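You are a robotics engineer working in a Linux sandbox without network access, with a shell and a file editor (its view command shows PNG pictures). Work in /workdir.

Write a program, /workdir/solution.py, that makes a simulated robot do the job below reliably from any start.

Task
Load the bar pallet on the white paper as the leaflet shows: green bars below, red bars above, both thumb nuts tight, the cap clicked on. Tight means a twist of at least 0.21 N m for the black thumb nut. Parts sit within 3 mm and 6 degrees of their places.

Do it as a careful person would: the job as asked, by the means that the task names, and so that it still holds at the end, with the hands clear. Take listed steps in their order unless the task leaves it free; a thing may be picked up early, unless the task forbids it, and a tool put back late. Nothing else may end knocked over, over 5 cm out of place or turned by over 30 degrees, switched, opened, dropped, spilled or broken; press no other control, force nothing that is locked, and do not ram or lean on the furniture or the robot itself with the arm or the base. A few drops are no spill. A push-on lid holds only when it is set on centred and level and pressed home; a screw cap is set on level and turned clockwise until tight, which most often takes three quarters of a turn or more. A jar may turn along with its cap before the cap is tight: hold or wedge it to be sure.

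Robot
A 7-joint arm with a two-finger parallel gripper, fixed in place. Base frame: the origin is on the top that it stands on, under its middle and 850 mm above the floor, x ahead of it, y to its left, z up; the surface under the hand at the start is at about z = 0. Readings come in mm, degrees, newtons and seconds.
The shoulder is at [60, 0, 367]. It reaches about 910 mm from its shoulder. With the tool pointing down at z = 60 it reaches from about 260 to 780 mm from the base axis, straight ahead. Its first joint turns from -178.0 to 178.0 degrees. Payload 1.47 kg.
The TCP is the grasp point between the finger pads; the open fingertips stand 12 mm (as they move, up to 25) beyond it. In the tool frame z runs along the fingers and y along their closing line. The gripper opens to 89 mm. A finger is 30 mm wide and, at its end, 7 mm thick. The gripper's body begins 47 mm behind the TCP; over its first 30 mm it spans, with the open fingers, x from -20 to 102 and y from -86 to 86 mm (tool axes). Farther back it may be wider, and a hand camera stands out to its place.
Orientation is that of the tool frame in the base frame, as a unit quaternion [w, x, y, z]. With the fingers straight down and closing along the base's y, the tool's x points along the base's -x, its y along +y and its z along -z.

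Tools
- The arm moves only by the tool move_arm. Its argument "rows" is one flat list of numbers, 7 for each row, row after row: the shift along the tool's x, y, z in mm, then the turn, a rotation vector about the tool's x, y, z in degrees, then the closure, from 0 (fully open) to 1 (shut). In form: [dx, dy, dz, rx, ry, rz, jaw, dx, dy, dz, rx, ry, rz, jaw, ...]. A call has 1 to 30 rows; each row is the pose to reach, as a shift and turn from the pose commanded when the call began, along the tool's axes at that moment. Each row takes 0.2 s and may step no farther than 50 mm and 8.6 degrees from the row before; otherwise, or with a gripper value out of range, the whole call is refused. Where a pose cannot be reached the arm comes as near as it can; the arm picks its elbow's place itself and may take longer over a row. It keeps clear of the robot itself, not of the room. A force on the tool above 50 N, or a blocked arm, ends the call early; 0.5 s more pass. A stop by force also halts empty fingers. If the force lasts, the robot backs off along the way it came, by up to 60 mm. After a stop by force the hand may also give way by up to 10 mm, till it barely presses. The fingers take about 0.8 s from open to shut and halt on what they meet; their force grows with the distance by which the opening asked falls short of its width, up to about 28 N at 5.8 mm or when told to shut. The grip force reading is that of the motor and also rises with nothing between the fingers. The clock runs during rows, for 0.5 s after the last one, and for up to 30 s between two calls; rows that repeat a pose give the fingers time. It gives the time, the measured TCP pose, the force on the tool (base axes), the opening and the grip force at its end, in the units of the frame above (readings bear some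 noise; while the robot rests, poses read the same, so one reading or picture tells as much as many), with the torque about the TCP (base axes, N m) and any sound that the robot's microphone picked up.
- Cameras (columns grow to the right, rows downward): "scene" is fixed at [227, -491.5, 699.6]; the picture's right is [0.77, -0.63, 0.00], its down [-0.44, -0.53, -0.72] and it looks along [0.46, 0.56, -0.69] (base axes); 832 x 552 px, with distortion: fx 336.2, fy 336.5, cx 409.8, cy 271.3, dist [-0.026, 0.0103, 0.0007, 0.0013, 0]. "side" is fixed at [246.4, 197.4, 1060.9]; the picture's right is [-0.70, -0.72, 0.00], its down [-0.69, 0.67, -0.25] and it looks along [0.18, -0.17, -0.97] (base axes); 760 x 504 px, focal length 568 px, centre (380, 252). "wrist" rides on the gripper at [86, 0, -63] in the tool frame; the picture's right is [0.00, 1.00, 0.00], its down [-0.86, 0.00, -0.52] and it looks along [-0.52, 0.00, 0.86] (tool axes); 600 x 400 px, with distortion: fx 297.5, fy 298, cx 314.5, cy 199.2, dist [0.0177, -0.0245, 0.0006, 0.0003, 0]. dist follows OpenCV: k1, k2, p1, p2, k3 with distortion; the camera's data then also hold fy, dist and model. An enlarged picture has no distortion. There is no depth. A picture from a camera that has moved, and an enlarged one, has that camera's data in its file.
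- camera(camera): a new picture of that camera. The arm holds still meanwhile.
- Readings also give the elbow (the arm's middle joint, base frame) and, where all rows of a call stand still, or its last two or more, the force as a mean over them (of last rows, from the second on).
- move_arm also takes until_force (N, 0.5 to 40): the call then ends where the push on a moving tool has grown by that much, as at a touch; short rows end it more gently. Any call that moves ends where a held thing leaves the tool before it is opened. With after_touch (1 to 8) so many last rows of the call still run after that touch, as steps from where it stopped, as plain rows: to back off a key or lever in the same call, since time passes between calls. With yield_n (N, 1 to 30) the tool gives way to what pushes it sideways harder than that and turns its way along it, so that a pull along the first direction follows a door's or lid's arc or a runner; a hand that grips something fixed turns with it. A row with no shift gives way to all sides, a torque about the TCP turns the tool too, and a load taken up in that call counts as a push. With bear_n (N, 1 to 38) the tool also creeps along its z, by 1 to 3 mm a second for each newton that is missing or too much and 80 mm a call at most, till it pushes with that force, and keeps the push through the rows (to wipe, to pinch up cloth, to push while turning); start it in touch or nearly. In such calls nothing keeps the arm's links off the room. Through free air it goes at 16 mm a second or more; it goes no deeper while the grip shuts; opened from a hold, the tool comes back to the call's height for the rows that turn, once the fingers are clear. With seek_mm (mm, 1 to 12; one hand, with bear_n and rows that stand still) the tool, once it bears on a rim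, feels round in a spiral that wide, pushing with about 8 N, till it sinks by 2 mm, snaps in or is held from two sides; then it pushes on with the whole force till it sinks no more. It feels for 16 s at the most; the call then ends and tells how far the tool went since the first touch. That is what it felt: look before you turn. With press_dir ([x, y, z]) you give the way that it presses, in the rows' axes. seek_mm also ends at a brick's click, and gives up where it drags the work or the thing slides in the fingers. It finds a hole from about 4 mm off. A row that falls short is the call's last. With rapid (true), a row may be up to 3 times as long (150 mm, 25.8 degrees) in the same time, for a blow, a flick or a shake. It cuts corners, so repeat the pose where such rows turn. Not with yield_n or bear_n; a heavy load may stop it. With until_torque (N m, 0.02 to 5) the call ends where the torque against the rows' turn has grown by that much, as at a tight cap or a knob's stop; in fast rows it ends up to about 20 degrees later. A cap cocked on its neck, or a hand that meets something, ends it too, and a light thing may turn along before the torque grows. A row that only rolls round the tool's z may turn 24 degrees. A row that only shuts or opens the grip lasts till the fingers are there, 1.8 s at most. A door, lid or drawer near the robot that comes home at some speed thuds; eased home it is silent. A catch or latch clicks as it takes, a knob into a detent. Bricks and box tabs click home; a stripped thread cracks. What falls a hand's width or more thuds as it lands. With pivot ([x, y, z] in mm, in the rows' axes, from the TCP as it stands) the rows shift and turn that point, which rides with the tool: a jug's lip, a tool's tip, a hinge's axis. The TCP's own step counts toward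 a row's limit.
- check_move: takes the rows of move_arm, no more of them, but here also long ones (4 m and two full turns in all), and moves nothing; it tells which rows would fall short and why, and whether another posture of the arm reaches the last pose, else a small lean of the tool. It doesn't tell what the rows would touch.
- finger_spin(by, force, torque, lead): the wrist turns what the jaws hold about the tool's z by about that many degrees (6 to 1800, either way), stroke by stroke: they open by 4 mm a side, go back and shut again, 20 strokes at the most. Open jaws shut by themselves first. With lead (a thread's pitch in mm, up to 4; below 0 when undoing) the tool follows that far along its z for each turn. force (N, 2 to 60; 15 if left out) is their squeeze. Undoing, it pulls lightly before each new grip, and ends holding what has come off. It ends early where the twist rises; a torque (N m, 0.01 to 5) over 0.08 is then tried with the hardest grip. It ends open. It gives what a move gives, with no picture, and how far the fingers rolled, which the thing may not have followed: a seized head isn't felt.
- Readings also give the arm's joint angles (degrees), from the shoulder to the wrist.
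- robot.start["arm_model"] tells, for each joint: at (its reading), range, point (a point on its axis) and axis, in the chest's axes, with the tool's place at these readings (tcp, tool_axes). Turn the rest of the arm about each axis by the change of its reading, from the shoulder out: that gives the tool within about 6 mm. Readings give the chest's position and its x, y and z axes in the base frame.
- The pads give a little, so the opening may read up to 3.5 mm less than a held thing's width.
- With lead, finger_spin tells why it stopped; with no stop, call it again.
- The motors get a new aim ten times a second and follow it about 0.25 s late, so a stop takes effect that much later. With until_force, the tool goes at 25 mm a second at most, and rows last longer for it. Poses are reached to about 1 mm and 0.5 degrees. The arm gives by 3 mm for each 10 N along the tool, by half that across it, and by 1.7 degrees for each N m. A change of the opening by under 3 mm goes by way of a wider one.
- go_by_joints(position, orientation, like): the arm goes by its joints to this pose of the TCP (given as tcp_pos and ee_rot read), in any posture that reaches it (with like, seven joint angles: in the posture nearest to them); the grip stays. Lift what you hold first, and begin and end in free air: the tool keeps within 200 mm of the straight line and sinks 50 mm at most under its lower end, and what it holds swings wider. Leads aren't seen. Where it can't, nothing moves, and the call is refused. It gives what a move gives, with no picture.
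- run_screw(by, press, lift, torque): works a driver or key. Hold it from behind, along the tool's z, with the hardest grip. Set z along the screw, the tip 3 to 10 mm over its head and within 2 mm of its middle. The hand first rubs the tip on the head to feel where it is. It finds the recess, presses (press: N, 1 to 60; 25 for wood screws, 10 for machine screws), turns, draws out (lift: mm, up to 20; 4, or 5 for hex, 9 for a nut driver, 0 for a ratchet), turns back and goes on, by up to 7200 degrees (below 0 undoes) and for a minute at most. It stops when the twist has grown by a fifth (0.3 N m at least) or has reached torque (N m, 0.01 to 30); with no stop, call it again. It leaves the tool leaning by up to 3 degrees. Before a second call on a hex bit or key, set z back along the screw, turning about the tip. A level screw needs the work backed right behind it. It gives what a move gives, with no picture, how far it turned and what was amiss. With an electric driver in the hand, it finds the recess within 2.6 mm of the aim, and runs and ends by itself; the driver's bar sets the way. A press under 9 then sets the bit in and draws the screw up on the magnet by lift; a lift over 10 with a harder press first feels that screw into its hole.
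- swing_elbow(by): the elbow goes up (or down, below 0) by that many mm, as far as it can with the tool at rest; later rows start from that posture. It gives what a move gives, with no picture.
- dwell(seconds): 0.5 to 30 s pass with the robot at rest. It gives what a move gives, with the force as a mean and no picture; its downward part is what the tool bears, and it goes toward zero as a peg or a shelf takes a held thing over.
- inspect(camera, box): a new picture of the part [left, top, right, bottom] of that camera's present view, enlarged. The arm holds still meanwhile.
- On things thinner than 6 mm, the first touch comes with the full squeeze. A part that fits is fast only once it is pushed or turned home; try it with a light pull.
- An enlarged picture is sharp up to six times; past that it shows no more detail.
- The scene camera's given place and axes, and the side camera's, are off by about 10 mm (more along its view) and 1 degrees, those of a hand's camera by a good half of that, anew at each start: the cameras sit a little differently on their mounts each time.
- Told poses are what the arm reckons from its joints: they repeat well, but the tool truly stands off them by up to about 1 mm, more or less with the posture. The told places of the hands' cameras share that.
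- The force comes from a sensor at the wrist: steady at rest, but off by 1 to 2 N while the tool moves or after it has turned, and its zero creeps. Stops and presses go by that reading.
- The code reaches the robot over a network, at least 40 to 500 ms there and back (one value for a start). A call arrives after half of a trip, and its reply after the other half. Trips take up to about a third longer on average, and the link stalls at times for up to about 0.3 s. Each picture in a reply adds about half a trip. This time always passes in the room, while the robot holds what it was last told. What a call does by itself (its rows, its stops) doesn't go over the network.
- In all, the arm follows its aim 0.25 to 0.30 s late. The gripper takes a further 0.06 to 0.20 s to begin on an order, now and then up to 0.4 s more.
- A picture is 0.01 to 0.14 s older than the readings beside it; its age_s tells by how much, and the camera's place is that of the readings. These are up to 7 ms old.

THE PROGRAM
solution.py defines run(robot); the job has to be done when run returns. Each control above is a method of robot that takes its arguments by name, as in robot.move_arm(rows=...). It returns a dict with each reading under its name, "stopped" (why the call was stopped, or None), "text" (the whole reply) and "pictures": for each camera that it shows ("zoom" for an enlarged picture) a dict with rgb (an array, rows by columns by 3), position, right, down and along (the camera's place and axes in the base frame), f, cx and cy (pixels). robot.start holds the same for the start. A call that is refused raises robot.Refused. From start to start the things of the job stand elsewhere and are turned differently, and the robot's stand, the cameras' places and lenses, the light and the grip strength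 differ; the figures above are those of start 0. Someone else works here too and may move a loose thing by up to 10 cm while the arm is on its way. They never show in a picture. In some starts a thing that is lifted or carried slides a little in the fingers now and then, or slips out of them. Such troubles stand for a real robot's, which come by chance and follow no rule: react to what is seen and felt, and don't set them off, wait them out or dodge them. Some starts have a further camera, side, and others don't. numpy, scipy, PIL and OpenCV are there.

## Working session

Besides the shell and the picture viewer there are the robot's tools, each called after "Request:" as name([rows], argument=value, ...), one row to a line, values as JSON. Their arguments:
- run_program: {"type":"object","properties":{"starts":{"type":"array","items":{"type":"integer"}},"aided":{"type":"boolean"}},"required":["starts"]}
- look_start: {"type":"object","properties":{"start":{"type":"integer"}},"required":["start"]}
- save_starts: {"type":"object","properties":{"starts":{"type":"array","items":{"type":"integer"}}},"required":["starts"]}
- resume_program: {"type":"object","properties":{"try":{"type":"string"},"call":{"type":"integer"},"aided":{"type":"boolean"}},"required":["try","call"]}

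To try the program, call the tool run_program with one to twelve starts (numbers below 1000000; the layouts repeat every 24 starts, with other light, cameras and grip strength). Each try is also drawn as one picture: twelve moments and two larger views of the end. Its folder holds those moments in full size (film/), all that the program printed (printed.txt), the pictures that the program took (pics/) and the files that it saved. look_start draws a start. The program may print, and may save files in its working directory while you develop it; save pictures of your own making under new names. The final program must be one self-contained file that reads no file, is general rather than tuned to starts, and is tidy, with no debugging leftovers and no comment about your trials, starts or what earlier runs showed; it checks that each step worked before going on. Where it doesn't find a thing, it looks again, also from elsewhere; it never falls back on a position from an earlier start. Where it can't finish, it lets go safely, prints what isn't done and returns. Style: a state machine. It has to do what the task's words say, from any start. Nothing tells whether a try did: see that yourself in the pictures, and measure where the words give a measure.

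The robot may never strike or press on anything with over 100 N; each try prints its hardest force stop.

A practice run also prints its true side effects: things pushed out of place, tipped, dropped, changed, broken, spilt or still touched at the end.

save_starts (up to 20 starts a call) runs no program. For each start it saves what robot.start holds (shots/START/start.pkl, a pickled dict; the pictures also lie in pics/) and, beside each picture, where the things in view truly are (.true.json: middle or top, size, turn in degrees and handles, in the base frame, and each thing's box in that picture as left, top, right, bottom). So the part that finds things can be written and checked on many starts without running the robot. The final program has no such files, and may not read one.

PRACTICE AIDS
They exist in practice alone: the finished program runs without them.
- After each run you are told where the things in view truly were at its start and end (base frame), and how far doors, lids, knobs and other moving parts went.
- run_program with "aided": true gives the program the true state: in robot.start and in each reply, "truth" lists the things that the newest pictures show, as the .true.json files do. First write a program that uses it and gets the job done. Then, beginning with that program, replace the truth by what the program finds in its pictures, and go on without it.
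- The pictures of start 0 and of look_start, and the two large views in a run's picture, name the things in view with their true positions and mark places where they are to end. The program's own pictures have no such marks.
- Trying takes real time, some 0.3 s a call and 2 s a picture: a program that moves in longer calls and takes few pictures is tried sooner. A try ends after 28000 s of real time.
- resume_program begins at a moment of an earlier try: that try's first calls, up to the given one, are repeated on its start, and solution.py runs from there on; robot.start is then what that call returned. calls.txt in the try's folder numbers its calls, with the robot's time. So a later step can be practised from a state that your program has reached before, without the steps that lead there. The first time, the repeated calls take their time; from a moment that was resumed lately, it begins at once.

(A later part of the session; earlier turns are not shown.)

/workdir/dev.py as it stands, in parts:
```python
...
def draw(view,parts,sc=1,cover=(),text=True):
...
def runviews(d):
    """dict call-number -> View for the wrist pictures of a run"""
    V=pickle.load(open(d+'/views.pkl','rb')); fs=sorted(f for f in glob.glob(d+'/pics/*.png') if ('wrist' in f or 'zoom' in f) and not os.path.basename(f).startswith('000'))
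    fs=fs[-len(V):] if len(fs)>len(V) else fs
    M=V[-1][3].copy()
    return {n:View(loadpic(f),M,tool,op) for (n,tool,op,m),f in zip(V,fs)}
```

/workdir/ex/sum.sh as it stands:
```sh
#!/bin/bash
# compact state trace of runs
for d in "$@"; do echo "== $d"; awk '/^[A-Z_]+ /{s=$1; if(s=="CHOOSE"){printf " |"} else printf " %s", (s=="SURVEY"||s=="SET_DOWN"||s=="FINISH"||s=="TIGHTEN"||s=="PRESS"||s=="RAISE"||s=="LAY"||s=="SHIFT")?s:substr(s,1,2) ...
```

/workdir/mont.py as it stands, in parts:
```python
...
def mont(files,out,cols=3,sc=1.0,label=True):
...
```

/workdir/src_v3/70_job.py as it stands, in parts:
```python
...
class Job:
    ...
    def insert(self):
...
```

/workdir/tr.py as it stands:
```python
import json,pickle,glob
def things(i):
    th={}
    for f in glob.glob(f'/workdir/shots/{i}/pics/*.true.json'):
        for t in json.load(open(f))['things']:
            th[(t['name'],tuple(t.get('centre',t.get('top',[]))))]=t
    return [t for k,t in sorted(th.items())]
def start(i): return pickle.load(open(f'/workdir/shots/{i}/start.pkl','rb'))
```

```bash
cd /workdir; cat src/30_vision.py; cat ex/v9.py; cat ex/t2.py | head -30; cat ex/b8.py
```

```text
# ---------------------------------------------------------------- pictures and model fitting

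class View:
    """One picture with its camera; `mount` corrects the told place of the hand camera."""

    def __init__(self, picture, mount=None, tool=None, opening=None):
        self.rgb = cv2.GaussianBlur(np.asarray(picture["rgb"], np.float32), (0, 0), 0.6)
        self.height, self.width = self.rgb.shape[:2]
        axes = np.array([picture["right"], picture["down"], picture["along"]], float).T
        self.told = frame(picture["position"], Rotation.from_matrix(axes).as_matrix())
        self.focal = np.array([picture["f"], picture.get("fy", picture["f"])], float)
        self.centre = np.array([picture["cx"], picture["cy"]], float) - 0.5
        self.dist = np.array(picture.get("dist", np.zeros(5)), float)
        self.mount = np.eye(4) if mount is None else mount
        self.tool, self.opening = tool, opening
        self.blocked = np.zeros((self.height, self.width), np.uint8)
        if tool is not None:
            for box in finger_boxes(opening):
                self.paint(self.blocked, carry(tool, block(*box)), 1, self.focal[0] / 100)
            for points in STAND:
                self.paint(self.blocked, points, 1, 1)

    @property
    def pose(self):
        return self.told @ self.mount

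    @property
    def eye(self):
        return self.pose[:3, 3]

    def project(self, points, pose=None):
        local = carry(inverse(self.pose if pose is None else pose), points)
        depth = np.maximum(local[..., 2], 1.0)
        x, y = local[..., 0] / depth, local[..., 1] / depth
        k1, k2, p1, p2 = self.dist[:4]
        r2 = np.minimum(x * x + y * y, 2.6)
        gain = 1 + k1 * r2 + k2 * r2 * r2
        bent = np.stack([x * gain + 2 * p1 * x * y + p2 * (r2 + 2 * x * x),
                         y * gain + 2 * p2 * x * y + p1 * (r2 + 2 * y * y)], -1)
        return bent * self.focal + self.centre

    def rays(self, pixels):
        flat_xy = ((np.asarray(pixels, float).reshape(-1, 1, 2) - self.centre) / self.focal)
        xy = cv2.undistortPoints(flat_xy, np.eye(3), self.dist).reshape(-1, 2)
        return unit(np.c_[xy, np.ones(len(xy))]) @ self.pose[:3, :3].T

    def on_level(self, pixels, z):
        """Where the pixels' rays meet the level z."""
        rays = self.rays(pixels)
        return self.eye + rays * ((z - self.eye[2]) / np.minimum(rays[:, 2:], -1e-3))

    def scale(self, point):
        """Pixels per millimetre at a point."""
        return self.focal[0] / max((np.asarray(point) - self.eye) @ self.pose[:3, 2], 1.0)

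    def inside(self, pixels, margin=2):
        u, v = pixels[..., 0], pixels[..., 1]
        return (u >= margin) & (v >= margin) & (u < self.width - 1 - margin) & (v < self.height - 1 - margin)

    def lookup(self, image, pixels):
        u = np.clip(np.round(pixels[..., 0]).astype(int), 0, self.width - 1)
        v = np.clip(np.round(pixels[..., 1]).astype(int), 0, self.height - 1)
        return image[v, u]

    def sees(self, points, margin=2):
        pixels = self.project(points)
        return self.inside(pixels, margin) & (self.lookup(self.blocked, pixels) == 0)

    def paint(self, image, corners, value, grow):
        """Fill the outline of a convex solid, grown by so many pixels."""
        corners = corners[(corners - self.eye) @ self.pose[:3, 2] > 10]
        if len(corners) < 3:
            return
        hull = cv2.convexHull(np.clip(self.project(corners), -9000, 9000).round().astype(np.int32))
        cv2.fillConvexPoly(image, hull, value)
        cv2.polylines(image, [hull], True, value, max(1, int(2 * grow)))

    def heights(self, cover):
        """For each pixel, the height under which things are hidden by fingers or by `cover`."""
        image = np.full(self.blocked.shape, -99, np.float32)
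        for corners in sorted(cover, key=lambda c: c[:, 2].max()):
            self.paint(image, corners, float(corners[:, 2].max()) - 3, 2)
        image[self.blocked > 0] = 9999
        return image


def cue(rgb, name):
    """How strongly colours show a part's look, from about 0 to 1."""
    r, g, b = rgb[..., 0], rgb[..., 1], rgb[..., 2]
    top = np.maximum(np.maximum(r, g), b) + 12
    if name == "red":
        return (r - np.maximum(g, b) - 0.8 * np.maximum(g - b, 0)) / top
    if name == "green":
        return (g - np.maximum(r, 0.85 * b)) / top
    if name == "blue":
        return (b - np.maximum(r, 0.8 * g)) / top
    if name == "yellow":
        return (np.minimum(g, 1.1 * r) - b - 0.6 * np.maximum(0.75 * r - g, 0)) / top
    return 1 - np.log(top / 12) / 3


def outline(shape, pose, view, heights, spacing=4.0):
    """Visible points of a shape's edges: points (own frame), pixels, outward normals, cues."""
    points, ahead, cues = [], [], []
    for corners, name in shape.solids:
        pixels = np.clip(view.project(carry(pose, corners)), -9000, 9000)
        order = cv2.convexHull(pixels.astype(np.float32), returnPoints=False).ravel()
        order = np.r_[order, order[0]]
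        along = np.r_[0, np.cumsum(np.linalg.norm(np.diff(pixels[order], axis=0), axis=1))]
        marks = np.arange(spacing / 2, along[-1], max(spacing, along[-1] / 260))
        side = np.searchsorted(along, marks, "right") - 1
        a, b = corners[order[side]], corners[order[side + 1]]
        spot = a + (b - a) * ((marks - along[side]) / np.diff(along)[side])[:, None]
        points.append(spot)
        ahead.append(spot + 0.1 * unit(b - a))
        cues += [name] * len(spot)
    eye = carry(inverse(pose), view.eye)
    for ends, normals in shape.creases:
        if (normals @ unit(eye - ends.mean(0))).min() > 0.06:
            length = np.linalg.norm(np.diff(view.project(carry(pose, ends)), axis=0))
            spot = np.linspace(*ends, int(np.clip(length / spacing, 1, 90)) + 2)[1:-1]
            points.append(spot)
            ahead.append(spot + 0.1 * unit(ends[1] - ends[0]))
            cues += ["any"] * len(spot)
    for middle, normal, radius, name in shape.rims:
        if unit(eye - middle) @ normal < 0.3:
            continue
        a = unit(np.cross(normal, (0.6, 0.7, 0.3)))
        b = np.cross(a, normal)
        count = int(np.clip(9 * radius * view.scale(carry(pose, middle)) / spacing, 12, 48))
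        angle = np.arange(count)[:, None] * 2 * np.pi / count
        spot = middle + radius * (np.cos(angle) * a + np.sin(angle) * b)
        points.append(spot)
        ahead.append(spot + 0.1 * (np.cos(angle) * b - np.sin(angle) * a))
        cues += [name] * count
    points, ahead = np.vstack(points), np.vstack(ahead)
    pixels = view.project(carry(pose, points))
    tangents = unit(view.project(carry(pose, ahead)) - pixels)
    keep = view.inside(pixels, 3) & (view.lookup(heights, pixels) < carry(pose, points)[:, 2])
    return points[keep], pixels[keep], tangents[keep] @ np.array([[0, -1], [1, 0]]), np.array(cues)[keep]


def find_edges(view, pixels, normals, cues, reach):
    """Offset along each normal to the likeliest edge, and how clear that edge is (0 to 1)."""
    steps = np.arange(-reach - 2.5, reach + 2.51, 0.5)
    line = pixels[:, None] + steps[:, None] * normals[:, None]
    across = (normals @ np.array([[0, 1], [-1, 0]]))[:, None]
    profile = sum(cv2.remap(view.rgb, (line + k * across).astype(np.float32), None, cv2.INTER_LINEAR,
                            borderMode=cv2.BORDER_REPLICATE) for k in (-1, 0, 1)) / 3
    slope = np.linalg.norm(profile[:, 5:-3] - profile[:, 3:-5], axis=2)
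    before, after = profile[:, :-8], profile[:, 8:]
    gate = np.ones_like(slope)
    for name in set(cues) - {"any"}:
        rows = cues == name
        drop = cue(before[rows], name) - cue(after[rows], name)
        gate[rows] = np.clip(drop / (0.1 if name in ("hole", "dark") else 0.2), 0, 1)
    middle = slope[:, 1:-1]
    peak = (middle >= slope[:, :-2]) & (middle > slope[:, 2:])
    offsets = steps[5:-5]
    clear = peak * gate[:, 1:-1] * middle / (middle + 12) * (middle > 3)
    best = np.argmax(clear * np.exp(-0.5 * (offsets / (1.2 * reach)) ** 2), axis=1)
    rows = np.arange(len(best))
    a, b, c = (slope[rows, best + k] for k in range(3))
    fine = 0.25 * (a - c) / np.minimum(a - 2 * b + c, -1e-6)
    return offsets[best] + np.clip(fine, -0.25, 0.25), clear[rows, best]


def nudged(pose, change, axes):
    """A pose shifted along, and turned about, the given axes through its own origin."""
    return frame(pose[:3, 3] + axes @ change[:3], turn(axes @ change[3:6]) @ pose[:3, :3])


def match_edges(shape, pose, view, heights, reach):
    """Pair a shape's outline with edges: misses (pixels), clearness, span and how the misses move."""
    points, pixels, normals, cues = outline(shape, pose, view, heights)
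    if len(points) < 8:
        return None
    span = float(np.clip(np.ceil(max(reach, 0.6) * view.scale(pose[:3, 3])), 2, 60))
    offsets, clear = find_edges(view, pixels, normals, cues, span)
    world = carry(pose, points)
    pull = np.stack([((view.project(world + 0.05 * axis) - pixels) * normals).sum(1) / 0.05 for axis in np.eye(3)], 1)
    return offsets, clear, span, world, pull


def fit_together(parts, views, slack, reach, axes=np.eye(3), cover=(), mount_slack=None):
    """Fit parts to the edges in the views, setting each one's pose and its share of outline on an edge.

    `slack` is how far a pose may be off (mm and degrees, along `axes`) and `reach` how far to look
    for edges at first (mm). With `mount_slack` the hand camera's mount is fitted as well.
    """
    spread = np.maximum(np.r_[np.tile(slack, len(parts)), np.zeros(6) if mount_slack is None else mount_slack], 1e-4)
    state = np.zeros(len(spread))
    first, mount = [part.pose for part in parts], views[0].mount
    first_mount = mount.copy()
    heights = [view.heights(cover) for view in views]
    for narrowing in (1, 1, 0.6, 0.35, 0.2, 0.1, 0):
        found, owners, leeway = [], [], []
        for k, part in enumerate(parts):
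            part.share = part.agreed = part.score = 0.0
            for view, hidden in zip(views, heights):
                match = match_edges(part.shape, part.pose, view, hidden, narrowing * reach)
                if match is None:
                    continue
                offsets, clear, span, world, pull = match
                slopes = np.zeros((len(offsets), len(state)))
                slopes[:, 6 * k:6 * k + 6] = np.c_[pull @ axes, np.radians(np.cross(world - part.middle, pull)) @ axes]
                slopes[:, -6:] = -np.c_[pull @ view.pose[:3, :3],
                                        np.radians(np.cross(world - view.eye, pull)) @ view.pose[:3, :3]]
                found.append((slopes, offsets, clear, np.full(len(clear), span / 4)))
                owners.append(k)
                leeway.append(max(1.0, (0.9 if part.kind == "pallet" else 0.45) * view.scale(part.middle)))
        if not found:
            return
        slopes, offsets, clear, width = (np.concatenate(column) for column in zip(*found))
        step = np.zeros(len(state))
        for soft in (4, 2, 1, 1, 1):
            weight = clear / (1 + ((slopes @ step - offsets) / (soft * width)) ** 2) ** 2 / (1 + width ** 2)
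            normal = slopes.T @ (slopes * weight[:, None]) + np.diag(spread ** -2.0)
            step = np.linalg.solve(normal, slopes.T @ (weight * offsets) - state / spread ** 2)
        state = state + step
        hits = [(np.abs(slopes @ step - offsets) < pixels) & (clear > 0.2)
                for (slopes, offsets, clear, _), pixels in zip(found, leeway)]
        for k, part in enumerate(parts):
            part.pose = nudged(first[k], state[6 * k:6 * k + 6], axes)
            own = [hit for hit, owner in zip(hits, owners) if owner == k]
            shares = [hit.sum() / max(len(hit), 80 if part.kind == "pallet" else 20) for hit in own] or [0.0]
            part.share, part.agreed = max(shares), np.mean(shares)
            part.score = sum(hit.sum() - 0.7 * (~hit).sum() for hit in own)
        if mount_slack is not None:
            mount[:] = first_mount @ frame(state[-6:-3], turn(state[-3:]))


def fit(kind, pose, views, slack, reach, axes=np.eye(3), cover=(), shape=None):
    part = Part(kind, pose, shape)
    part.views = views
    fit_together([part], views, slack, reach, axes, cover)
    return part

import sys; sys.path.insert(0,'/workdir'); sys.path.insert(0,'/workdir/ex')
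from t2 import *
V=views_of('021_start56',1); V2=views_of('021_start56',5)
ims=[]
for v in V[2:]+V2[2:]:
    p=np.array([498,306,12.]); 
    if v.inside(v.project(p),20):
        G=guess(v,'strap'); F=[fit_level('strap',g,[v]) for g in G]
        print(v.tool[:3,3].round(),[(g[:2,3].round(),round(yaw_of(g)),round(f.share,2)) for g,f in zip(G,F)])
        ims.append(draw(v,F))
V=runviews('runs/021_start55'); v=V[527]
ims=ims[:5]+[draw(v,[Part('pallet',flat(217.2,355.3,0.1,86.2))])]
mont(ims,'tmp/a.png',3,.85)
import sys,re; sys.path.insert(0,'/workdir'); sys.path.insert(0,'/workdir/ex')
from dev import *
def views_of(d,k):
    V=runviews('runs/'+d); log=open('runs/'+d+'/log.txt').read().split('\n')
    mi=[i for i,l in enumerate(log) if l.startswith('  mount')][k]; si=max(i for i,l in enumerate(log[:mi]) if l.startswith('SURVEY'))
    views=[V[int(l.split()[0][1:])] for l in log[si:mi] if "camera {'camera': 'wrist'" in l]
    M=np.array(eval(re.search(r'mount (\[[^\]]*\])',log[mi]).group(1))); M=frame(M[:3],turn(M[3:]))
    for v in views: v.mount=M
    return views
def PD(p): return '%s y%.0f t%.0f sh %.2f ag %.2f sc %d'%(p.middle.round(),yaw_of(p.pose),tilt_of(p.pose),p.share,p.agreed,p.score)
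if __name__=='__main__':
  for d in sys.argv[1:]:
    views=views_of(d,0); slack, starts = (8, 8, 6, 6, 6, 6), []
    for view in views:
        chart = overhead(view, TIPPED[2, 3])
        for pose in chart.matches("pallet", ramp(darkness(chart, 190), 0.5, 0.9), 0.5, np.arange(0, 360, 8), 12, TIPPED)[:2]:
            starts += [pose, flat(*pose[:2, 3], 0, yaw_of(pose) + 180) @ TIPPED]
    rough = [fit("pallet", pose, views, slack, 16) for pose in starts]
    print(d,len(views),len(starts))
    for s,p in sorted(zip(starts,rough),key=lambda a:-a[1].score)[:7]:
        f=max((fit("pallet", pose, views, slack, 5) for pose in (p.pose, half_turn(p.pose))),key=lambda q:q.score)
        print('   ',s[:2,3].round(),round(yaw_of(s)),'->',PD(p),' -> ',PD(f))
import sys,re; sys.path.insert(0,'/workdir'); sys.path.insert(0,'/workdir/ex')
from dev import *
from b1 import picture
from b4 import pose_of
def at_survey(d,k):
    """bench after the k-th survey of a run (upright pallet taken from the log)"""
    V=runviews('runs/'+d); log=open('runs/'+d+'/log.txt').read().split('\n'); n=int(d.split('start')[1])
    b=Bench(Chain(start(n%24)))
    mi=[i for i,l in enumerate(log) if l.startswith('  mount')][k]; si=max(i for i,l in enumerate(log[:mi]) if l.startswith('SURVEY'))
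    cams=[int(l.split()[0][1:]) for l in log[si:mi] if "camera {'camera': 'wrist'" in l]
    views=[V[c] for c in cams]
    M=np.array(eval(re.search(r'mount (\[[^\]]*\])',log[mi]).group(1))); 
    for v in views: v.mount=frame(M[:3],turn(M[3:]))
    p,y,t=pose_of(log[mi].split('pallet')[1])
    if t>30:
        f='tmp/tip_%s_%d.pkl'%(d,k)
        if not os.path.exists(f): pickle.dump(find_tipped_pallet(views).pose,open(f,'wb'))
        b.pallet=Part('pallet',pickle.load(open(f,'rb')))
    else: b.pallet=Part('pallet',flat(*p,y))
    for l in log[mi+1:]:
        if not l.startswith('    '): break
        p,y,t=pose_of(l); b.loose.append(Part(l.split()[0],flat(*p,y)))
    for p in b.loose+[b.pallet]: b.widen(p)
    b.stations=[np.array([400,-50,0.]),np.array([400,200,0.])]
    b.grounds=[Ground(v,[p.points for p in b.loose+[b.pallet]]) for v in views]
    return b,views
if __name__=='__main__':
    ims=[]
    for k in (0,1,2):
        b,V=at_survey('020_start8',k); B=b.berths(b.pallet.pose,160 if b.tipped() else 120)
        print([(p[:2,3].round(),round(yaw_of(p))) for p in B[:5]])
        ims.append(picture(b,B[:2]))
    from pp import top
    ims+=[cv2.resize(top(at_survey('020_start8',k)[1][2:]),(400,400)) for k in (0,1,2)]
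    mont(ims,'tmp/a.png',3,1.2)
```

```bash
cd /workdir; grep -n "REFUSED" runs/021_start58/log.txt | head -5; n=$(grep -n "REFUSED" runs/021_start58/log.txt | head -1 | cut -d: -f1); sed -n "$((n-22)),$((n+8))p" runs/021_start58/log.txt | cut -c1-230; echo; grep -c REFUSED runs/02[01]*/log.txt | grep -v ":0"
```

```text
161:   # 115 go_by_joints REFUSED it found no way there; nothing moved
162:   # 115 go_by_joints REFUSED it found no way there; nothing moved
163:   # 115 go_by_joints REFUSED it found no way there; nothing moved
164:   # 115 go_by_joints REFUSED it found no way there; nothing moved
165:   # 115 go_by_joints REFUSED it found no way there; nothing moved
   #100 156s move_a [ 492.5 -230.8   55.9] F [-0.2 -0.1 -1.6] o 24.8 {'until_force': 7}   
   #101 158s move_a [ 492.9 -231.    49.1] F [-0.5  0.5  0.4] o 24.8 {'until_force': 7}  STOP stopped in row 6: touchw's line, as far along as the tool got 
CHECK green
   #102 159s move_a [ 493.  -230.8   49.5] F [ 1.9 -0.2 -0.1] o 32.0    
   #103 161s move_a [ 491.7 -230.4  164.7] F [ 0.1  0.3 -0.1] o 32.4    
   #105 camera {'camera': 'wrist'}
  pallet True [ 451.3 -216.7   -0.2] y-0.0 t0.1 0.89
  on pin 0.1 ((0.74), [0.2, 0.4])
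CHOOSE green
  target green [ 159.9 -213.1   14.2] y90.2 t1.0 0.91 tool [ 159.5 -198.8   39.5] y-89.8 t1.0 cpu 2.4
APPROACH green
   #106 168s go_by_ [ 186.7 -260.4  200.4] F [-0.2  0.3  0. ] o 32.4  [-64 -24   0 163   0  40  15]  
   #107 169s go_by_ [ 157.6 -197.7  165.8] F [ 0.1 -0.1  0.1] o 32.4  [-74 -37  14 178  15  38  16]  
   #109 camera {'camera': 'wrist'}
  target green [ 160.4 -213.3   15. ] y90.1 t0.7 0.76 tool [ 160.4 -199.    40.2] y-89.9 t0.7 cpu 1.4
PICK green
   #110 173s move_a [ 160.6 -198.3   83. ] F [ 0.3  0.1 -0.2] o 38.3    
   #112 177s move_a [ 159.9 -198.9   40. ] F [-0.1  0.  -0.1] o 38.3 {'until_force': 7}   
   #113 178s move_a [ 159.8 -198.9   40. ] F [-0.2 -0.1  0.7] o 24.8    
   #114 179s move_a [ 159.8 -198.7   69.6] F [-0.3 -0.1 -1.8] o 24.8    
   #115 181s move_a [ 160.1 -197.2  164.8] F [-0.1  0.1 -1.9] o 24.8    
ALIGN green
   # 115 go_by_joints REFUSED it found no way there; nothing moved
   # 115 go_by_joints REFUSED it found no way there; nothing moved
   # 115 go_by_joints REFUSED it found no way there; nothing moved
   # 115 go_by_joints REFUSED it found no way there; nothing moved
   # 115 go_by_joints REFUSED it found no way there; nothing moved
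   # 115 go_by_joints REFUSED it found no way there; nothing moved
   # 115 go_by_joints REFUSED it found no way there; nothing moved
   # 115 go_by_joints REFUSED it found no way there; nothing moved
ALIGN green

runs/020_start23/log.txt:1
runs/021_start58/log.txt:641
```

```bash
cd /workdir; n=$(grep -n "^PRESS" runs/021_start51/log.txt | head -1 | cut -d: -f1); sed -n "$((n-12)),$((n+50))p" runs/021_start51/log.txt | cut -c1-250; for d in runs/02[01]*; do echo $d $(grep -A8 "^INSERT cap" $d/log.txt | grep -E "heard|until_force" | sed -E 's/.*\[ *([0-9.-]+) +([0-9.-]+) +([0-9.-]+)\] F \[[^]]* ([0-9.-]+) *\].*until_force.: ([0-9]+).*/z\3 F\4 u\5/' | cut -c1-40 | tr '\n' ';'); done
```

```text
ALIGN cap
   #602 1181s go_by_ [288.5 163.7 169.8] F [ 0.2 -0.6  0. ] o 19.5  [ 53 -26 -20 172 -38  26  39]  
   #603 1183s go_by_ [205.  252.6 175.2] F [ 0.4 -0.6 -0.1] o 19.5  [ 59 -18   1 164   1  34  -1]  
   #604 1184s move_a [205.6 251.5 155. ] F [ 0.5 -0.6 -0.1] o 19.5    
   #606 camera {'camera': 'wrist'}
   #607 inspect {'camera': 'wrist', 'box': [193, 198, 435, 360]}
  held (array([ 0.1,  0.3, 23.7]), [0.0, -0.001, -1.0]) 1.0
  pallet True [219.5 251.4  -0.7] y88.5 t0.2 0.91
  pin 2 goal [205.3 252.1 110. ] y60.3 t0.2
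INSERT cap
   #608 1187s move_a [204.8 252.1 125.9] F [ 0.6 -0.8  0.1] o 19.5    
   #609 1190s move_a [205.6 252.9 112.3] F [ 0.6  3.6 -3.4] o 19.5 {'until_force': 4}  STOP stopped in row 10: touchw's line, as far along as the tool got {'heard': 'snap'}
PRESS cap
   #610 1192s move_a [206.4 254.2 104. ] F [-2.5 -2.3 21.3] o 19.5 {'until_force': 24}   
   #611 1193s move_a [206.4 254.2 103.9] F [-0.2  0.9 10.1] o 19.5    
   #612 1195s move_a [206.5 254.2 103.2] F [-4.4 -2.9 37.5] o 19.5 {'until_force': 32}   
   #613 1196s move_a [206.5 254.2 103.2] F [-3.4 -1.  31.4] o 19.5    
   #614 1198s move_a [206.5 254.2 104.2] F [-1.2 -0.7  7.5] o 19.5 {'until_force': 39}  STOP stopped in row 6: the force on the tool passed its limit at 52 N (the  {'heard': 'pop'}
   #615 1199s move_a [206.4 254.  105.1] F [ 0.4  1.3 -0.6] o 19.5    
   #616 1200s move_a [206.2 254.6 135.9] F [ 0.2  0.2 -0.1] o 19.5    
ALIGN cap
   #617 1201s move_a [205.  252.4 154. ] F [ 0.1  0.2 -0.1] o 19.5    
   #619 camera {'camera': 'wrist'}
   #620 inspect {'camera': 'wrist', 'box': [193, 199, 435, 361]}
  held (array([-1. ,  0.3, 13.9]), [0.157, 0.017, -0.987]) 1.0
  pallet True [219.4 251.   -0.8] y88.6 t0.2 0.89
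ALIGN cap
SET_DOWN cap
   #621 1206s go_by_ [233.7 280.7 300.3] F [-0.3  0.1 -0.5] o 19.5  [ 56 -26   2 146   1  60  89]  
   #623 camera {'camera': 'wrist'}
   #624 inspect {'camera': 'wrist', 'box': [185, 218, 446, 392]}
  held (array([-0.4,  0. , 14.3]), [0.157, 0.017, -0.987]) 1.0
   #625 1211s go_by_ [371.4 147.7 232.9] F [ 0.4  0.1 -0.2] o 19.5  [ 27 -13  -1 147  -2  51 111]  
   #626 1213s go_by_ [508.8  14.7 165. ] F [1.9 0.2 0. ] o 19.5  [  5  16  -1 125  -6  47 144]  
   #628 1215s move_a [491.6   1.5  67.3] F [1.6 0.2 0. ] o 19.5    
   #629 1218s move_a [491.4   0.7  35. ] F [ 0.   0.  -0.2] o 19.5 {'until_force': 5}   
   #630 1220s move_a [491.1   1.1  27.6] F [-0.3 -0.2  0.9] o 19.5 {'until_force': 4}  STOP stopped in row 6: touchw's line, as far along as the tool got 
   #631 1221s move_a [491.1   1.1  27.6] F [ 0.  -0.2  0.3] o 33.2    
   #632 1223s move_a [508.3  14.8 165.5] F [ 0.1 -0.3  0. ] o 33.6    
CHOOSE cap
  target cap [489.6   0.    9.7] y0.0 t0.0 0.0 tool [489.6   0.   33.7] y-135.0 t0.0 cpu 0.1
APPROACH cap
   #633 1224s go_by_ [489.8  -0.1 165.4] F [ 0.   0.2 -0.1] o 33.6  [  3   8  -3 137   1  35 134]  
   #635 camera {'camera': 'wrist'}
   #636 inspect {'camera': 'wrist', 'box': [245, 99, 386, 193]}
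  target cap [489.    0.    7.6] y-0.0 t0.2 1.0 tool [489.    0.   31.5] y-144.4 t0.2 cpu 0.3
PICK cap
   #637 1227s move_a [489.5   0.1 165.3] F [ 0.3  0.  -0.3] o 33.6    
   #638 1229s move_a [489.2   0.1  73.2] F [ 0.2  0.2 -0.2] o 33.2    
   #640 1231s move_a [489.5  -0.1  31.8] F [ 0.1 -0.1  0. ] o 33.2 {'until_force': 7}   
   #641 1232s move_a [489.5  -0.1  31.8] F [ 0.  -0.1  0.3] o 19.5    
   #642 1234s move_a [488.6   0.4  61.7] F [ 0.  -0.2 -0.1] o 19.5    
   #643 1236s move_a [489.4   0.3 165.7] F [ 0.  -0.2  0. ] o 19.5    
ALIGN cap
   #644 1237s go_by_ [460.6 -12.  200.1] F [ 0.4  0.3 -0.2] o 19.5  [  3  -1  -5 141   0  40 144]  
   #645 1239s go_by_ [332.5 119.6 188.4] F [-2.1 -0.2 -0.1] o 19.5  [ 26 -19  -3 162  -1  37  66]  
   #646 1241s go_by_ [205.3 251.6 175.1] F [-1.7 -0.3 -0.1] o 19.5  [ 61 -18  -1 164  -1  35  -4]  
   #647 1242s move_a [205.5 251.4 155.3] F [-1.6  0.   0.3] o 19.5    
   #649 camera {'camera': 'wrist'}
   #650 inspect {'camera': 'wrist', 'box': [192, 198, 435, 360]}
  held (array([ 1.2,  0.2, 23.2]), [0.0, -0.0, -1.0]) 1.0
  pallet True [219.4 251.5  -0.8] y88.5 t0.2 0.68
  pin 2 goal [204.8 251.2 109.4] y64.1 t0.1
runs/020_start1 z113.5 F1.3 u4;z103.3 F21.4 u24;
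runs/020_start11 #468 1016s move_a [471.1 169.8 112. ];z104.7 F19.3 u24;
runs/020_start12 z112.9 F0.9 u4;z105.8 F0.8 u24;z102.8 F25.2 u32;
runs/020_start13 #444 895s move_a [197. 453.3 113. ] ;z105.8 F20.1 u24;
runs/020_start14 z112.3 F1.3 u4; #673 1268s move_a [346.1 30.3 103. ];
runs/020_start16 z114.1 F0.9 u4;z110.8 F1.8 u24;z103.4 F21.4 u32;
runs/020_start18 z112.7 F1.5 u4;z102.9 F22.5 u24;
runs/020_start21 z112.3 F0.9 u4;z103.2 F0.5 u24; #833 1623s move_a [244.4 168.5 103.4]; #834 1624s move_a [243.6 167.9 103.4];
runs/020_start23 #814 1572s move_a [205.7 451.6 113. ]; #815 1575s move_a [206.3 453.8 105. ];
runs/020_start4 z113.6 F0.8 u4;z108.3 F-0.4 u24;z107.2 F19.6 u32;
runs/020_start6 z111.9 F0.6 u4;z108.2 F1.8 u24;z102.2 F25.7 u32;
runs/020_start8
runs/021_start48 z112.1 F0.9 u4;z103.6 F19.3 u24;
runs/021_start49 z112.4 F1.1 u4;z103.2 F21.2 u24;
runs/021_start50 z112.4 F1.2 u4;z104.7 F18.4 u24;
runs/021_start51 z112.3 F-3.4 u4; #610 1192s move_a [206.4 254.2 104. ];z103.2 F37.5 u32;z104.2 F7.5 u39;z112.4 F0.2 u4;z103.1 F-0.8 u24;
runs/021_start52 #478 961s move_a [208.2 448.7 112. ] ;z105.3 F22.2 u24;
runs/021_start53 z111.8 F1. u4;z103.6 F21.7 u24;
runs/021_start54 z112.6 F1.3 u4;z107.9 F1.7 u24;z103.4 F23. u32;
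runs/021_start55
runs/021_start56
runs/021_start57 z112.9 F1.3 u4;z106.7 F-2.1 u24;
runs/021_start58
runs/021_start59 #463 990s move_a [461.8 175.6 112. ] ; #464 993s move_a [464. 176.2 104. ] ;
```

```bash
cd /workdir; for d in runs/020_start{1,12,16,21,4,6,14,23} runs/021_start{54,57,59}; do echo $d; grep -A12 "^INSERT cap" $d/log.txt | grep -E "move_a|^[A-Z]" | sed -e "s/move_a//; s/o 19\.[0-9]//; s/until_force/u/; s/touchw's line, as far along as the tool got/touch/; s/stopped in//" | cut -c1-150 | awk '/^CHECK/{exit} {print}'; done
```

```text
runs/020_start1
INSERT cap
   #544 1112s  [242.8 212.  124.3] F [ 2.5 -4.8 -1.6] o 20.0    
   #545 1114s  [243.  212.9 113.5] F [0.  0.6 1.3] o 20.0 {'u': 4}  STOP  row 8: touch 
PRESS cap
   #546 1117s  [244.6 213.9 103.3] F [-0.4 -4.2 21.4]  {'u': 24}   {'heard': 'snap'}
   #547 1117s  [244.7 213.9 103.2] F [-0.5 -4.3 20.8]     
runs/020_start12
INSERT cap
   #564 1140s  [226.4 171.1 124.6] F [ 0.  -0.1 -0.1]     
   #565 1142s  [226.9 171.9 112.9] F [-0.1  1.3  0.9]  {'u': 4}  STOP  row 9: touch 
PRESS cap
   #566 1145s  [227.7 172.2 105.8] F [-0.3  2.3  0.8]  {'u': 24}  STOP  row 9: touch 
   #567 1146s  [227.2 171.8 107.9] F [ 1.2  3.6 -0.5]     
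   #568 1148s  [228.1 172.8 102.8] F [-6.5 -0.2 25.2]  {'u': 32}   {'heard': 'snap'}
   #569 1148s  [228.1 172.8 102.8] F [-5.9 -0.3 23.9]     
runs/020_start16
INSERT cap
   #644 1392s  [230.5 154.4 125.8] F [ 0.5 -0.2  0. ]     
   #645 1394s  [230.6 154.9 114.1] F [0.4 0.3 0.9]  {'u': 4}  STOP  row 8: touch 
PRESS cap
   #646 1397s  [230.6 155.2 110.8] F [1.1 0.3 1.8]  {'u': 24}  STOP  row 7: touch 
   #647 1398s  [230.1 154.8 112.9] F [ 2.7  1.3 -0.5]     
   #648 1400s  [231.7 155.9 103.4] F [-2.4 -0.9 21.4]  {'u': 32}   {'heard': 'snap'}
   #649 1401s  [231.7 155.9 103.4] F [-2.6 -1.1 21.5]     
runs/020_start21
INSERT cap
   #830 1617s  [243.7 166.9 124. ] F [-0.1 -0.2  0.2] o 20.1    
   #831 1619s  [244.3 167.9 112.3] F [0.1 0.3 0.9] o 20.1 {'u': 4}  STOP  row 9: touch 
PRESS cap
   #832 1622s  [245.1 169.  103.2] F [1.7 0.8 0.5]  {'u': 24}  STOP  row 9: touch {'heard': 'snap'}
   #833 1623s  [244.4 168.5 103.4] F [2.7 1.7 0. ]     {'heard': 'pop'}
runs/020_start4
INSERT cap
   #527 1091s  [211.9 453.2 125.3] F [2.5 0.3 0.6] o 20.0    
   #528 1094s  [211.8 453.5 113.6] F [ 0.2 -0.1  0.8] o 20.0 {'u': 4}  STOP  row 9: touch 
PRESS cap
   #529 1096s  [212.  454.1 108.3] F [ 0.4  0.5 -0.4]  {'u': 24}  STOP  row 9: touch 
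   #530 1097s  [211.7 453.8 112.5] F [ 1.2  1.6 -0.4]     
   #531 1100s  [212.4 454.7 107.2] F [-1.5 -6.4 19.6]  {'u': 32}   {'heard': 'snap'}
   #532 1100s  [212.4 454.7 107.2] F [-1.6 -6.3 19.4]     
runs/020_start6
INSERT cap
   #593 1165s  [252.3 150.9 124.3] F [ 0.  -0.3  0.3] o 20.0    
   #594 1167s  [252.9 151.9 111.9] F [0.1 0.2 0.6] o 20.0 {'u': 4}  STOP  row 8: touch 
PRESS cap
   #595 1169s  [253.1 152.4 108.2] F [-0.2 -0.1  1.8]  {'u': 24}  STOP  row 8: touch 
   #596 1170s  [252.8 152.  110.1] F [ 1.5  1.6 -0.1]     
   #597 1172s  [254.  153.  102.2] F [-3.6 -2.1 25.7]  {'u': 32}   {'heard': 'snap'}
   #598 1173s  [254.  153.  102.1] F [-3.8 -2.1 25.4]     
runs/020_start14
INSERT cap
   #671 1263s  [344.2  29.6 125.1] F [ 0.   0.2 -0.2]     
   #672 1265s  [344.8  30.1 112.3] F [0.3 0.2 1.3]  {'u': 4}  STOP  row 9: touch 
PRESS cap
   #673 1268s  [346.1  30.3 103. ] F [-4.5  0.8 21.9]  {'u': 24}   {'heard': 'snap'}
   #674 1268s  [346.1  30.3 103. ] F [-4.5  0.9 22. ]     
runs/020_start23
INSERT cap
   #813 1570s  [205.8 450.9 125.1] F [ 0.5 -0.1  0.2] o 20.0    
   #814 1572s  [205.7 451.6 113. ] F [-0.7 -0.1  1.1] o 20.0 {'u': 4}  STOP  row 9: touch 
PRESS cap
   #815 1575s  [206.3 453.8 105. ] F [-2.6 -4.  18.6] o 20.0 {'u': 24}   {'heard': 'snap'}
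   #816 1576s  [206.3 453.9 104.9] F [-2.5 -4.1 18.4] o 20.0    
runs/021_start54
INSERT cap
   #579 1093s  [252.5 159.7 124.7] F [ 0.   0.  -0.5] o 20.0    
   #580 1095s  [253.2 159.8 112.6] F [ 0.2 -0.7  1.3] o 20.0 {'u': 4}  STOP  row 8: touch 
PRESS cap
   #581 1098s  [254.  160.2 107.9] F [0.7 1.3 1.7]  {'u': 24}  STOP  row 9: touch 
   #582 1099s  [253.8 159.5 110.3] F [ 0.7  1.7 -0.6]     
   #583 1101s  [254.7 160.7 103.4] F [-3.7 -2.1 23. ]  {'u': 32}   {'heard': 'snap'}
   #584 1102s  [254.7 160.7 103.4] F [-3.3 -1.9 22.3]     
runs/021_start57
INSERT cap
   #419 869s  [ 452.  -203.2  124.7] F [ 0.2 -0.1 -0.2] o 20.0    
   #420 871s  [ 452.8 -202.7  112.9] F [ 0.7 -0.4  1.3] o 20.0 {'u': 4}  STOP  row 8: touch 
PRESS cap
   #421 874s  [ 453.1 -203.   106.7] F [ 1.  -0.4 -2.1]  {'u': 24}  STOP  row 9: touch {'heard': 'snap'}
   #422 874s  [ 452.8 -202.9  106.8] F [ 2.4 -0.9 -3.5]     
runs/021_start59
INSERT cap
   #462 988s  [461.2 174.7 124.8] F [-0.2  0.5  0. ]     
   #463 990s  [461.8 175.6 112. ] F [ 0.3 -0.2  1.2]  {'u': 4}  STOP  row 10: touch 
PRESS cap
   #464 993s  [464.  176.2 104. ] F [-4.3 -3.1 18.8]  {'u': 24}   {'heard': 'snap'}
   #465 994s  [464.  176.2 104. ] F [-4.2 -3.1 18.9]     
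```

```bash
cd /workdir; ls runs/020_start21 | head -30; n=$(grep -n "^PRESS" runs/020_start21/log.txt | head -1 | cut -d: -f1); sed -n "$((n-8)),$((n+22))p" runs/020_start21/log.txt | cut -c1-200; cat runs/020_start21/printed.txt | tail -5; grep -il "pop" runs/*/log.txt; grep -h -o "'heard': '[^']*'" runs/*/log.txt | sort | uniq -c
```

```text
calls.txt
film
film.png
log.txt
pics
printed.txt
solution.py
state168.pkl
state190.pkl
state212.pkl
state233.pkl
state254.pkl
state278.pkl
state335.pkl
state357.pkl
state380.pkl
state405.pkl
state469.pkl
state493.pkl
state550.pkl
state638.pkl
state838.pkl
views.pkl
   #828 camera {'camera': 'wrist'}
   #829 inspect {'camera': 'wrist', 'box': [205, 187, 432, 338]}
  held (array([-0.5, -0.3, 22.2]), [0.0, -0.0, -1.0]) 0.97
  pallet True [256.3 171.5   0. ] y108.4 t0.2 0.84
  pin 2 goal [243.9 167.4 109.3] y42.3 t0.2
INSERT cap
   #830 1617s move_a [243.7 166.9 124. ] F [-0.1 -0.2  0.2] o 20.1    
   #831 1619s move_a [244.3 167.9 112.3] F [0.1 0.3 0.9] o 20.1 {'until_force': 4}  STOP stopped in row 9: touchw's line, as far along as the tool got 
PRESS cap
   #832 1622s move_a [245.1 169.  103.2] F [1.7 0.8 0.5] o 19.5 {'until_force': 24}  STOP stopped in row 9: touchw's line, as far along as the tool got {'heard': 'snap'}
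   #833 1623s move_a [244.4 168.5 103.4] F [2.7 1.7 0. ] o 19.5    {'heard': 'pop'}
CHECK cap
   #834 1624s move_a [243.6 167.9 103.4] F [ 0.  -0.4  0. ] o 27.7    {'heard': 'snap'}
   #835 1626s move_a [243.9 168.  164.9] F [ 0.2  0.  -0.1] o 27.7    
   #837 camera {'camera': 'wrist'}
  pallet True [255.7 171.5   0. ] y108.5 t0.2 0.93
   #838 inspect {'camera': 'wrist', 'box': [222, 132, 412, 259]}
  on pin 1.6 ((1.0), [0.4, -0.1])
CHOOSE cap
FINISH cap
   #839 1628s move_a [243.7 167.6 219.3] F [-0.1 -0.2 -0.3] o 27.7    
Done: the pallet is loaded, both nuts are tight and the cap has clicked on.
runs/014_start3/log.txt
runs/020_start21/log.txt
runs/021_start51/log.txt
      3 'heard': 'pop'
     38 'heard': 'snap'
      4 'heard': 'thud'
```

```bash
cd /workdir; n=$(grep -n "'pop'" runs/014_start3/log.txt | head -1 | cut -d: -f1); sed -n "$((n-6)),$((n+10))p" runs/014_start3/log.txt | cut -c1-220; for d in runs/02[01]*; do echo $d $(grep -A8 "^CHECK cap" $d/log.txt | grep -E "on pin|heard" | sed -E "s/.*heard/heard/" | tr '\n' ' '); done
```

```text
  pallet True [221.8 255.8   0. ] y88.7 t0.1 0.76
  pin 2 goal [207.5 254.  110. ] y61.7 t0.1
INSERT cap
   #578 1290s move_a [207.3 253.7 124.7] F [0.1 0.2 0. ] o 19.5    
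   #579 1291s move_a [207.4 254.  122.7] F [0.3 0.7 0.3] o 19.5 {'until_force': 4}  STOP stopped in row 3: touchw's line, as far along as the tool got 
   #580 1295s move_a [207.5 256.4 111.6] F [0.2 0.5 1.2] o 19.5 {'bear_n': 6, 'seek_mm': 4}  STOP stopped in row 5: it sank and bears again, or is held from two sides;  {'the tool went since the first touch': [0.1, 2.4, 
   #581 1296s move_a [207.4 256.1 113.7] F [ 0.1  0.1 -0.2] o 19.5    {'heard': 'pop'}
   #582 1298s move_a [207.6 256.6 113.1] F [-0.2 -0.4  1.2] o 19.5 {'until_force': 4}  STOP stopped in row 3: touchw's line, as far along as the tool got 
PRESS cap
   #583 1300s move_a [208.1 257.3 103.2] F [-4.9  0.  18.6] o 19.5 {'until_force': 24}   {'heard': 'snap'}
   #584 1301s move_a [208.1 257.3 103.2] F [-5.   0.  18.7] o 19.5    
CHECK cap
   #585 1303s move_a [208.  257.1 103.2] F [ 0.2 -0.2 -0.1] o 28.3    
   #586 1305s move_a [206.8 254.4 157.7] F [ 0.2 -0.2 -0.4] o 28.3    
   #588 camera {'camera': 'wrist'}
  pallet True [221.9 255.9   0.1] y88.8 t0.1 0.65
   #589 inspect {'camera': 'wrist', 'box': [212, 132, 418, 269]}
runs/020_start1 on pin 1.3 ((1.0), [0.8, -0.1])
runs/020_start11 on pin 1.4 ((1.0), [0.5, -0.1])
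runs/020_start12 on pin 1.6 ((1.0), [0.7, -0.5])
runs/020_start13 on pin 1.5 ((0.96), [0.3, 0.5])
runs/020_start14 on pin 1.8 ((0.99), [0.1, -0.1])
runs/020_start16 on pin 1.1 ((1.0), [0.1, -0.8])
runs/020_start18 on pin 1.6 ((1.0), [-0.0, -0.2])
runs/020_start21 heard': 'snap'} on pin 1.6 ((1.0), [0.4, -0.1])
runs/020_start23 on pin 2.1 ((0.99), [-0.1, -0.0])
runs/020_start4 on pin 1.8 ((1.0), [0.1, -0.0])
runs/020_start6 on pin 2.3 ((1.0), [0.4, -0.9])
runs/020_start8
runs/021_start48 on pin 1.9 ((0.96), [0.6, 0.0])
runs/021_start49 on pin 1.1 ((1.0), [0.9, -0.1])
runs/021_start50 on pin 0.8 ((0.99), [0.9, -0.4])
runs/021_start51 on pin 1.4 ((1.0), [0.3, 0.0])
runs/021_start52 on pin 1.1 ((0.92), [1.1, -0.1])
runs/021_start53 on pin 1.7 ((1.0), [1.5, 0.1])
runs/021_start54 on pin 1.1 ((1.0), [-0.1, -0.1])
runs/021_start55
runs/021_start56
runs/021_start57 on pin 1.4 ((1.0), [0.5, -0.2])
runs/021_start58
runs/021_start59 on pin 1.1 ((1.0), [1.2, -0.1])
```

```bash
cd /workdir; for d in 021_start51 021_start56 020_start8; do echo == $d; ex/sum.sh runs/$d | cut -c1-700; done; grep -n -B1 -A7 "^PICK red" runs/021_start51/log.txt | grep -E "target|until_force|PICK" | cut -c1-200 | head -40
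```

```text
== 021_start51
== runs/021_start51
 SURVEY |g .(-0.0) |g .(-0.1) |g AP PI AL SET_DOWN |g .(-0.2) |g AP PI AL SET_DOWN |g .(1.3) |g AP PI AL SET_DOWN |g AP PI AL IN~~ AL AL IN CH(-0.8) |d .(0.9) |r .(-0.4) |r .(-0.2) |r .(-0.6) |r AP PI AP PI AP PI AP PI SURVEY |r AP PI AL AL IN CH(-1.2) |r AP PI AL IN~ AL IN CH(-0.7) |s .(0.5) |n AP PI AL IN TIGHTEN(8.8)(4.1)(0.4) CH(0.5) |n AP PI AL IN TIGHTEN(8.8)(4.4)(-0.1) CH(-0.4) | SURVEY |c AP PI AL IN PRESS!50N AL AL SET_DOWN |c AP PI AL IN PRESS CH(1.4) | FINISH
== 021_start56
== runs/021_start56
 SURVEY SURVEY | RAISE LAY SURVEY |g AP PI AP PI AP PI AP PI SURVEY |g .(-0.1) |g .(-0.4) |g .(-0.3) |g ~(-1.6) |g .(-0.4) |d .(0.8) |r .(-0.7) |r .(-1.6) |r ~(-1.6) |r .(-0.6) |r .(-0.8) | SURVEY | SURVEY | SURVEY | SURVEY | FINISH
== 020_start8
== runs/020_start8
 SURVEY |g AP PI AP PI AP PI SET_DOWN |r AP | RAISE LAY SURVEY |r AP PI SET_DOWN | SHIFT SURVEY |g AP PI AL IN AL IN AL IN CH(0.2) |g AP PI AL IN AL IN AL IN~~ CH(1.4) |g .(2.6) |g AP PI AP |g AP PI AL IN AL IN AL IN AL IN AL IN AL IN AL IN AL IN AL IN AL IN AL IN AL IN AL IN AL IN FINISH SET_DOWN
333-  target red [345.4 239.7  11.6] y48.4 t0.5 0.97 tool [354.5 249.9  37.1] y48.4 t0.5 cpu 0.6
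334:PICK red
336-   #251 407s move_a [354.4 249.8  36.9] F [ 0.1 -0.1 -0.1] o 37.6 {'until_force': 7}   
362-  target red [ 346.5 -140.7   14.6] y178.9 t0.4 0.76 tool [ 332.7 -140.4   40.1] y178.9 t0.4 cpu 0.4
363:PICK red
365-   #271 435s move_a [ 332.3 -140.8   40.1] F [-0.3 -0.1 -0.2] o 38.4 {'until_force': 7}   
392-  target red [346.  -90.3  14.3] y-177.9 t0.2 0.72 tool [331.9 -90.8  39.6] y2.1 t0.2 cpu 0.3
393:PICK red
395-   #292 464s move_a [331.9 -90.9  39.7] F [0.1 0.1 0.2] o 38.4 {'until_force': 7}   
422-  target red [429.4 -41.7  13.2] y88.7 t0.4 0.74 tool [429.7 -27.5  38.5] y-91.3 t0.4 cpu 0.5
423:PICK red
425-   #313 493s move_a [430.  -27.2  45.5] F [0.2 0.3 0.6] o 38.4 {'until_force': 7}  STOP stopped in row 9: touchw's line, as far along as the tool got 
431-  target red [429.2 -41.6  13.4] y88.7 t0.4 0.74 tool [429.6 -27.4  38.7] y-91.3 t0.4 cpu 0.5
432:PICK red
434-   #321 503s move_a [430.  -26.7  45.4] F [0.4 0.1 1. ] o 38.4 {'until_force': 7}  STOP stopped in row 9: touchw's line, as far along as the tool got 
441-  target red [429.2 -41.9  13.8] y88.6 t0.5 0.7 tool [429.6 -27.7  39.1] y88.6 t0.5 cpu 0.5
442:PICK red
444-   #330 517s move_a [430.3 -27.3  45.4] F [ 0.  -0.4  0.9] o 38.4 {'until_force': 7}  STOP stopped in row 9: touchw's line, as far along as the tool got 
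450-  target red [429.3 -40.5  11.1] y88.6 t0.2 0.9 tool [429.2 -46.6  36.5] y88.6 t0.2 cpu 0.5
451:PICK red
454-   #339 528s move_a [429.8 -46.8  45.5] F [-0.3 -0.3  1.1] o 38.4 {'until_force': 7}  STOP stopped in row 9: touchw's line, as far along as the tool got 
495-  target red [346.1 -40.2  14.6] y179.9 t0.2 0.71 tool [332.  -40.1  39.9] y-0.1 t0.2 cpu 0.4
496:PICK red
498-   #377 582s move_a [332.2 -40.1  39.7] F [ 0.1 -0.1 -0.1] o 38.0 {'until_force': 7}   
530-  target red [429.4 -41.7  13.4] y88.7 t0.4 0.76 tool [429.7 -27.5  38.7] y-91.3 t0.4 cpu 0.5
531:PICK red
533-   #401 615s move_a [429.6 -27.3  38.4] F [-0.1 -0.2 -0.1] o 38.4 {'until_force': 7}   
```

```bash
cd /workdir; sed -n 415,428p runs/021_start51/log.txt | cut -c1-180; grep -n -B2 -A4 "^PICK green" runs/021_start56/log.txt | grep -E "target|until_force|camera" | cut -c1-200 | head -20; cat > ex/v10.py <<'E'
import sys; sys.path.insert(0,'/workdir'); sys.path.insert(0,'/workdir/ex')
from t2 import *
ims=[]
for run,tag in (('021_start51','PICK red'),('021_start56','PICK green')):
    V=runviews('runs/'+run); log=open('runs/'+run+'/log.txt').read().split('\n')
    idx=[i for i,l in enumerate(log) if l.startswith(tag) and any('STOP' in x for x in log[i+1:i+4])][0]
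    c=[int(l.split()[0][1:]) for l in log[:idx] if "camera {'camera': 'wrist'" in l][-1]
    ims.append(draw(V[c],[]))
mont(ims,'tmp/a.png',2,1.2)
E
python3 ex/v10.py; python3 - <<'E'
import sys; sys.path.insert(0,'/workdir')
from tr import *
for i,(x,y) in ((3,(429,-41)),(8,(327,-23))):
    for t in things(i):
        m=t.get('middle') or t.get('top')
        if m and abs(m[0]-x)<140 and abs(m[1]-y)<140: print(i,{k:v for k,v in t.items() if k!='box'})
E
```

```text
  on pin -0.6 ((0.77), [0.3, 0.3])
CHOOSE red
  target red [429.8 -39.8  14.5] y88.7 t0.0 0.85 tool [430.1 -25.8  39.9] y-91.3 t0.0 cpu 0.1
APPROACH red
   #307 485s go_by_ [324.4 116.6 165. ] F [ 0.4  0.  -0.1] o 32.3  [ 24 -16   0 165   0  32  69]  
   #308 486s go_by_ [429.9 -26.8 165.2] F [ 1.1  0.  -0.4] o 32.3  [  6  -1 -10 149   0  32  88]  
   #310 camera {'camera': 'wrist'}
  target red [429.4 -41.7  13.2] y88.7 t0.4 0.74 tool [429.7 -27.5  38.5] y-91.3 t0.4 cpu 0.5
PICK red
   #311 490s move_a [430.3 -27.2  79.8] F [1.1 0.1 0. ] o 38.4    
   #313 493s move_a [430.  -27.2  45.5] F [0.2 0.3 0.6] o 38.4 {'until_force': 7}  STOP stopped in row 9: touchw's line, as far along as the tool got 
   #314 494s move_a [429.9 -27.3  45.6] F [0.3 0.  0.4] o 38.4    
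   #315 495s move_a [429.7 -26.7 165.4] F [ 0.  -0.2 -0.2] o 38.4    
APPROACH red
142-   #110 camera {'camera': 'wrist'}
143-  target green [327.9 -22.4  12.8] y-143.3 t0.4 0.63 tool [316.9 -30.6  38.3] y-143.3 t0.4 cpu 1.0
146-   #113 195s move_a [317.  -31.   45.4] F [-0.4 -0.1  1.8] o 38.3 {'until_force': 7}  STOP stopped in row 9: touchw's line, as far along as the tool got 
151-   #118 camera {'camera': 'wrist'}
152-  target green [327.4 -22.6  13.4] y-143.4 t0.5 0.72 tool [316.3 -30.8  38.9] y-143.4 t0.5 cpu 1.0
155-   #121 206s move_a [317.1 -31.2  45.4] F [ 0.2 -0.1 -0.3] o 38.3 {'until_force': 7}  STOP stopped in row 9: touchw's line, as far along as the tool got 
163-  target green [327.3 -22.3  13.5] y-142.5 t0.4 0.62 tool [311.2 -34.7  38.8] y37.5 t8.4 cpu 1.5
166-   #131 222s move_a [311.9 -34.   45.1] F [-0.1  0.2 -0.2] o 38.3 {'until_force': 7}  STOP stopped in row 9: touchw's line, as far along as the tool got 
171-   #136 camera {'camera': 'wrist'}
172-  target green [326.3 -22.8  14.6] y-142.4 t0.1 0.64 tool [315.2 -31.3  40. ] y37.6 t0.1 cpu 1.0
176-   #140 233s move_a [314.9 -31.5  45.3] F [-0.2  0.2  0.1] o 38.3 {'until_force': 7}  STOP stopped in row 9: touchw's line, as far along as the tool got 
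220-   #172 camera {'camera': 'wrist'}
221-  target green [327.6 -22.8  13.8] y-143.4 t0.2 0.66 tool [300.3 -43.   39.3] y-143.4 t0.2 cpu 1.5
224-   #175 289s move_a [300.2 -43.   39.4] F [ 0.  -0.2  0.4] o 37.6 {'until_force': 7}   
226-   #177 292s move_a [299.9 -43.2  50.9] F [ 0.1  0.4 -1.8] o 24.8 {'until_force': 8}   
252-   #195 camera {'camera': 'wrist'}
253-  target green [ 383.  -282.4   11. ] y86.4 t0.5 0.79 tool [ 383.9 -268.6   36.5] y86.4 t0.5 cpu 0.3
256-   #198 325s move_a [ 383.8 -268.7   36.4] F [ 0.5 -0.5 -0.5] o 38.3 {'until_force': 7}   
286-   #220 camera {'camera': 'wrist'}
287-  target green [ 427.  -124.2   14.2] y-137.0 t0.5 0.73 tool [ 416.6 -133.9   39.5] y43.0 t0.5 cpu 1.0
```

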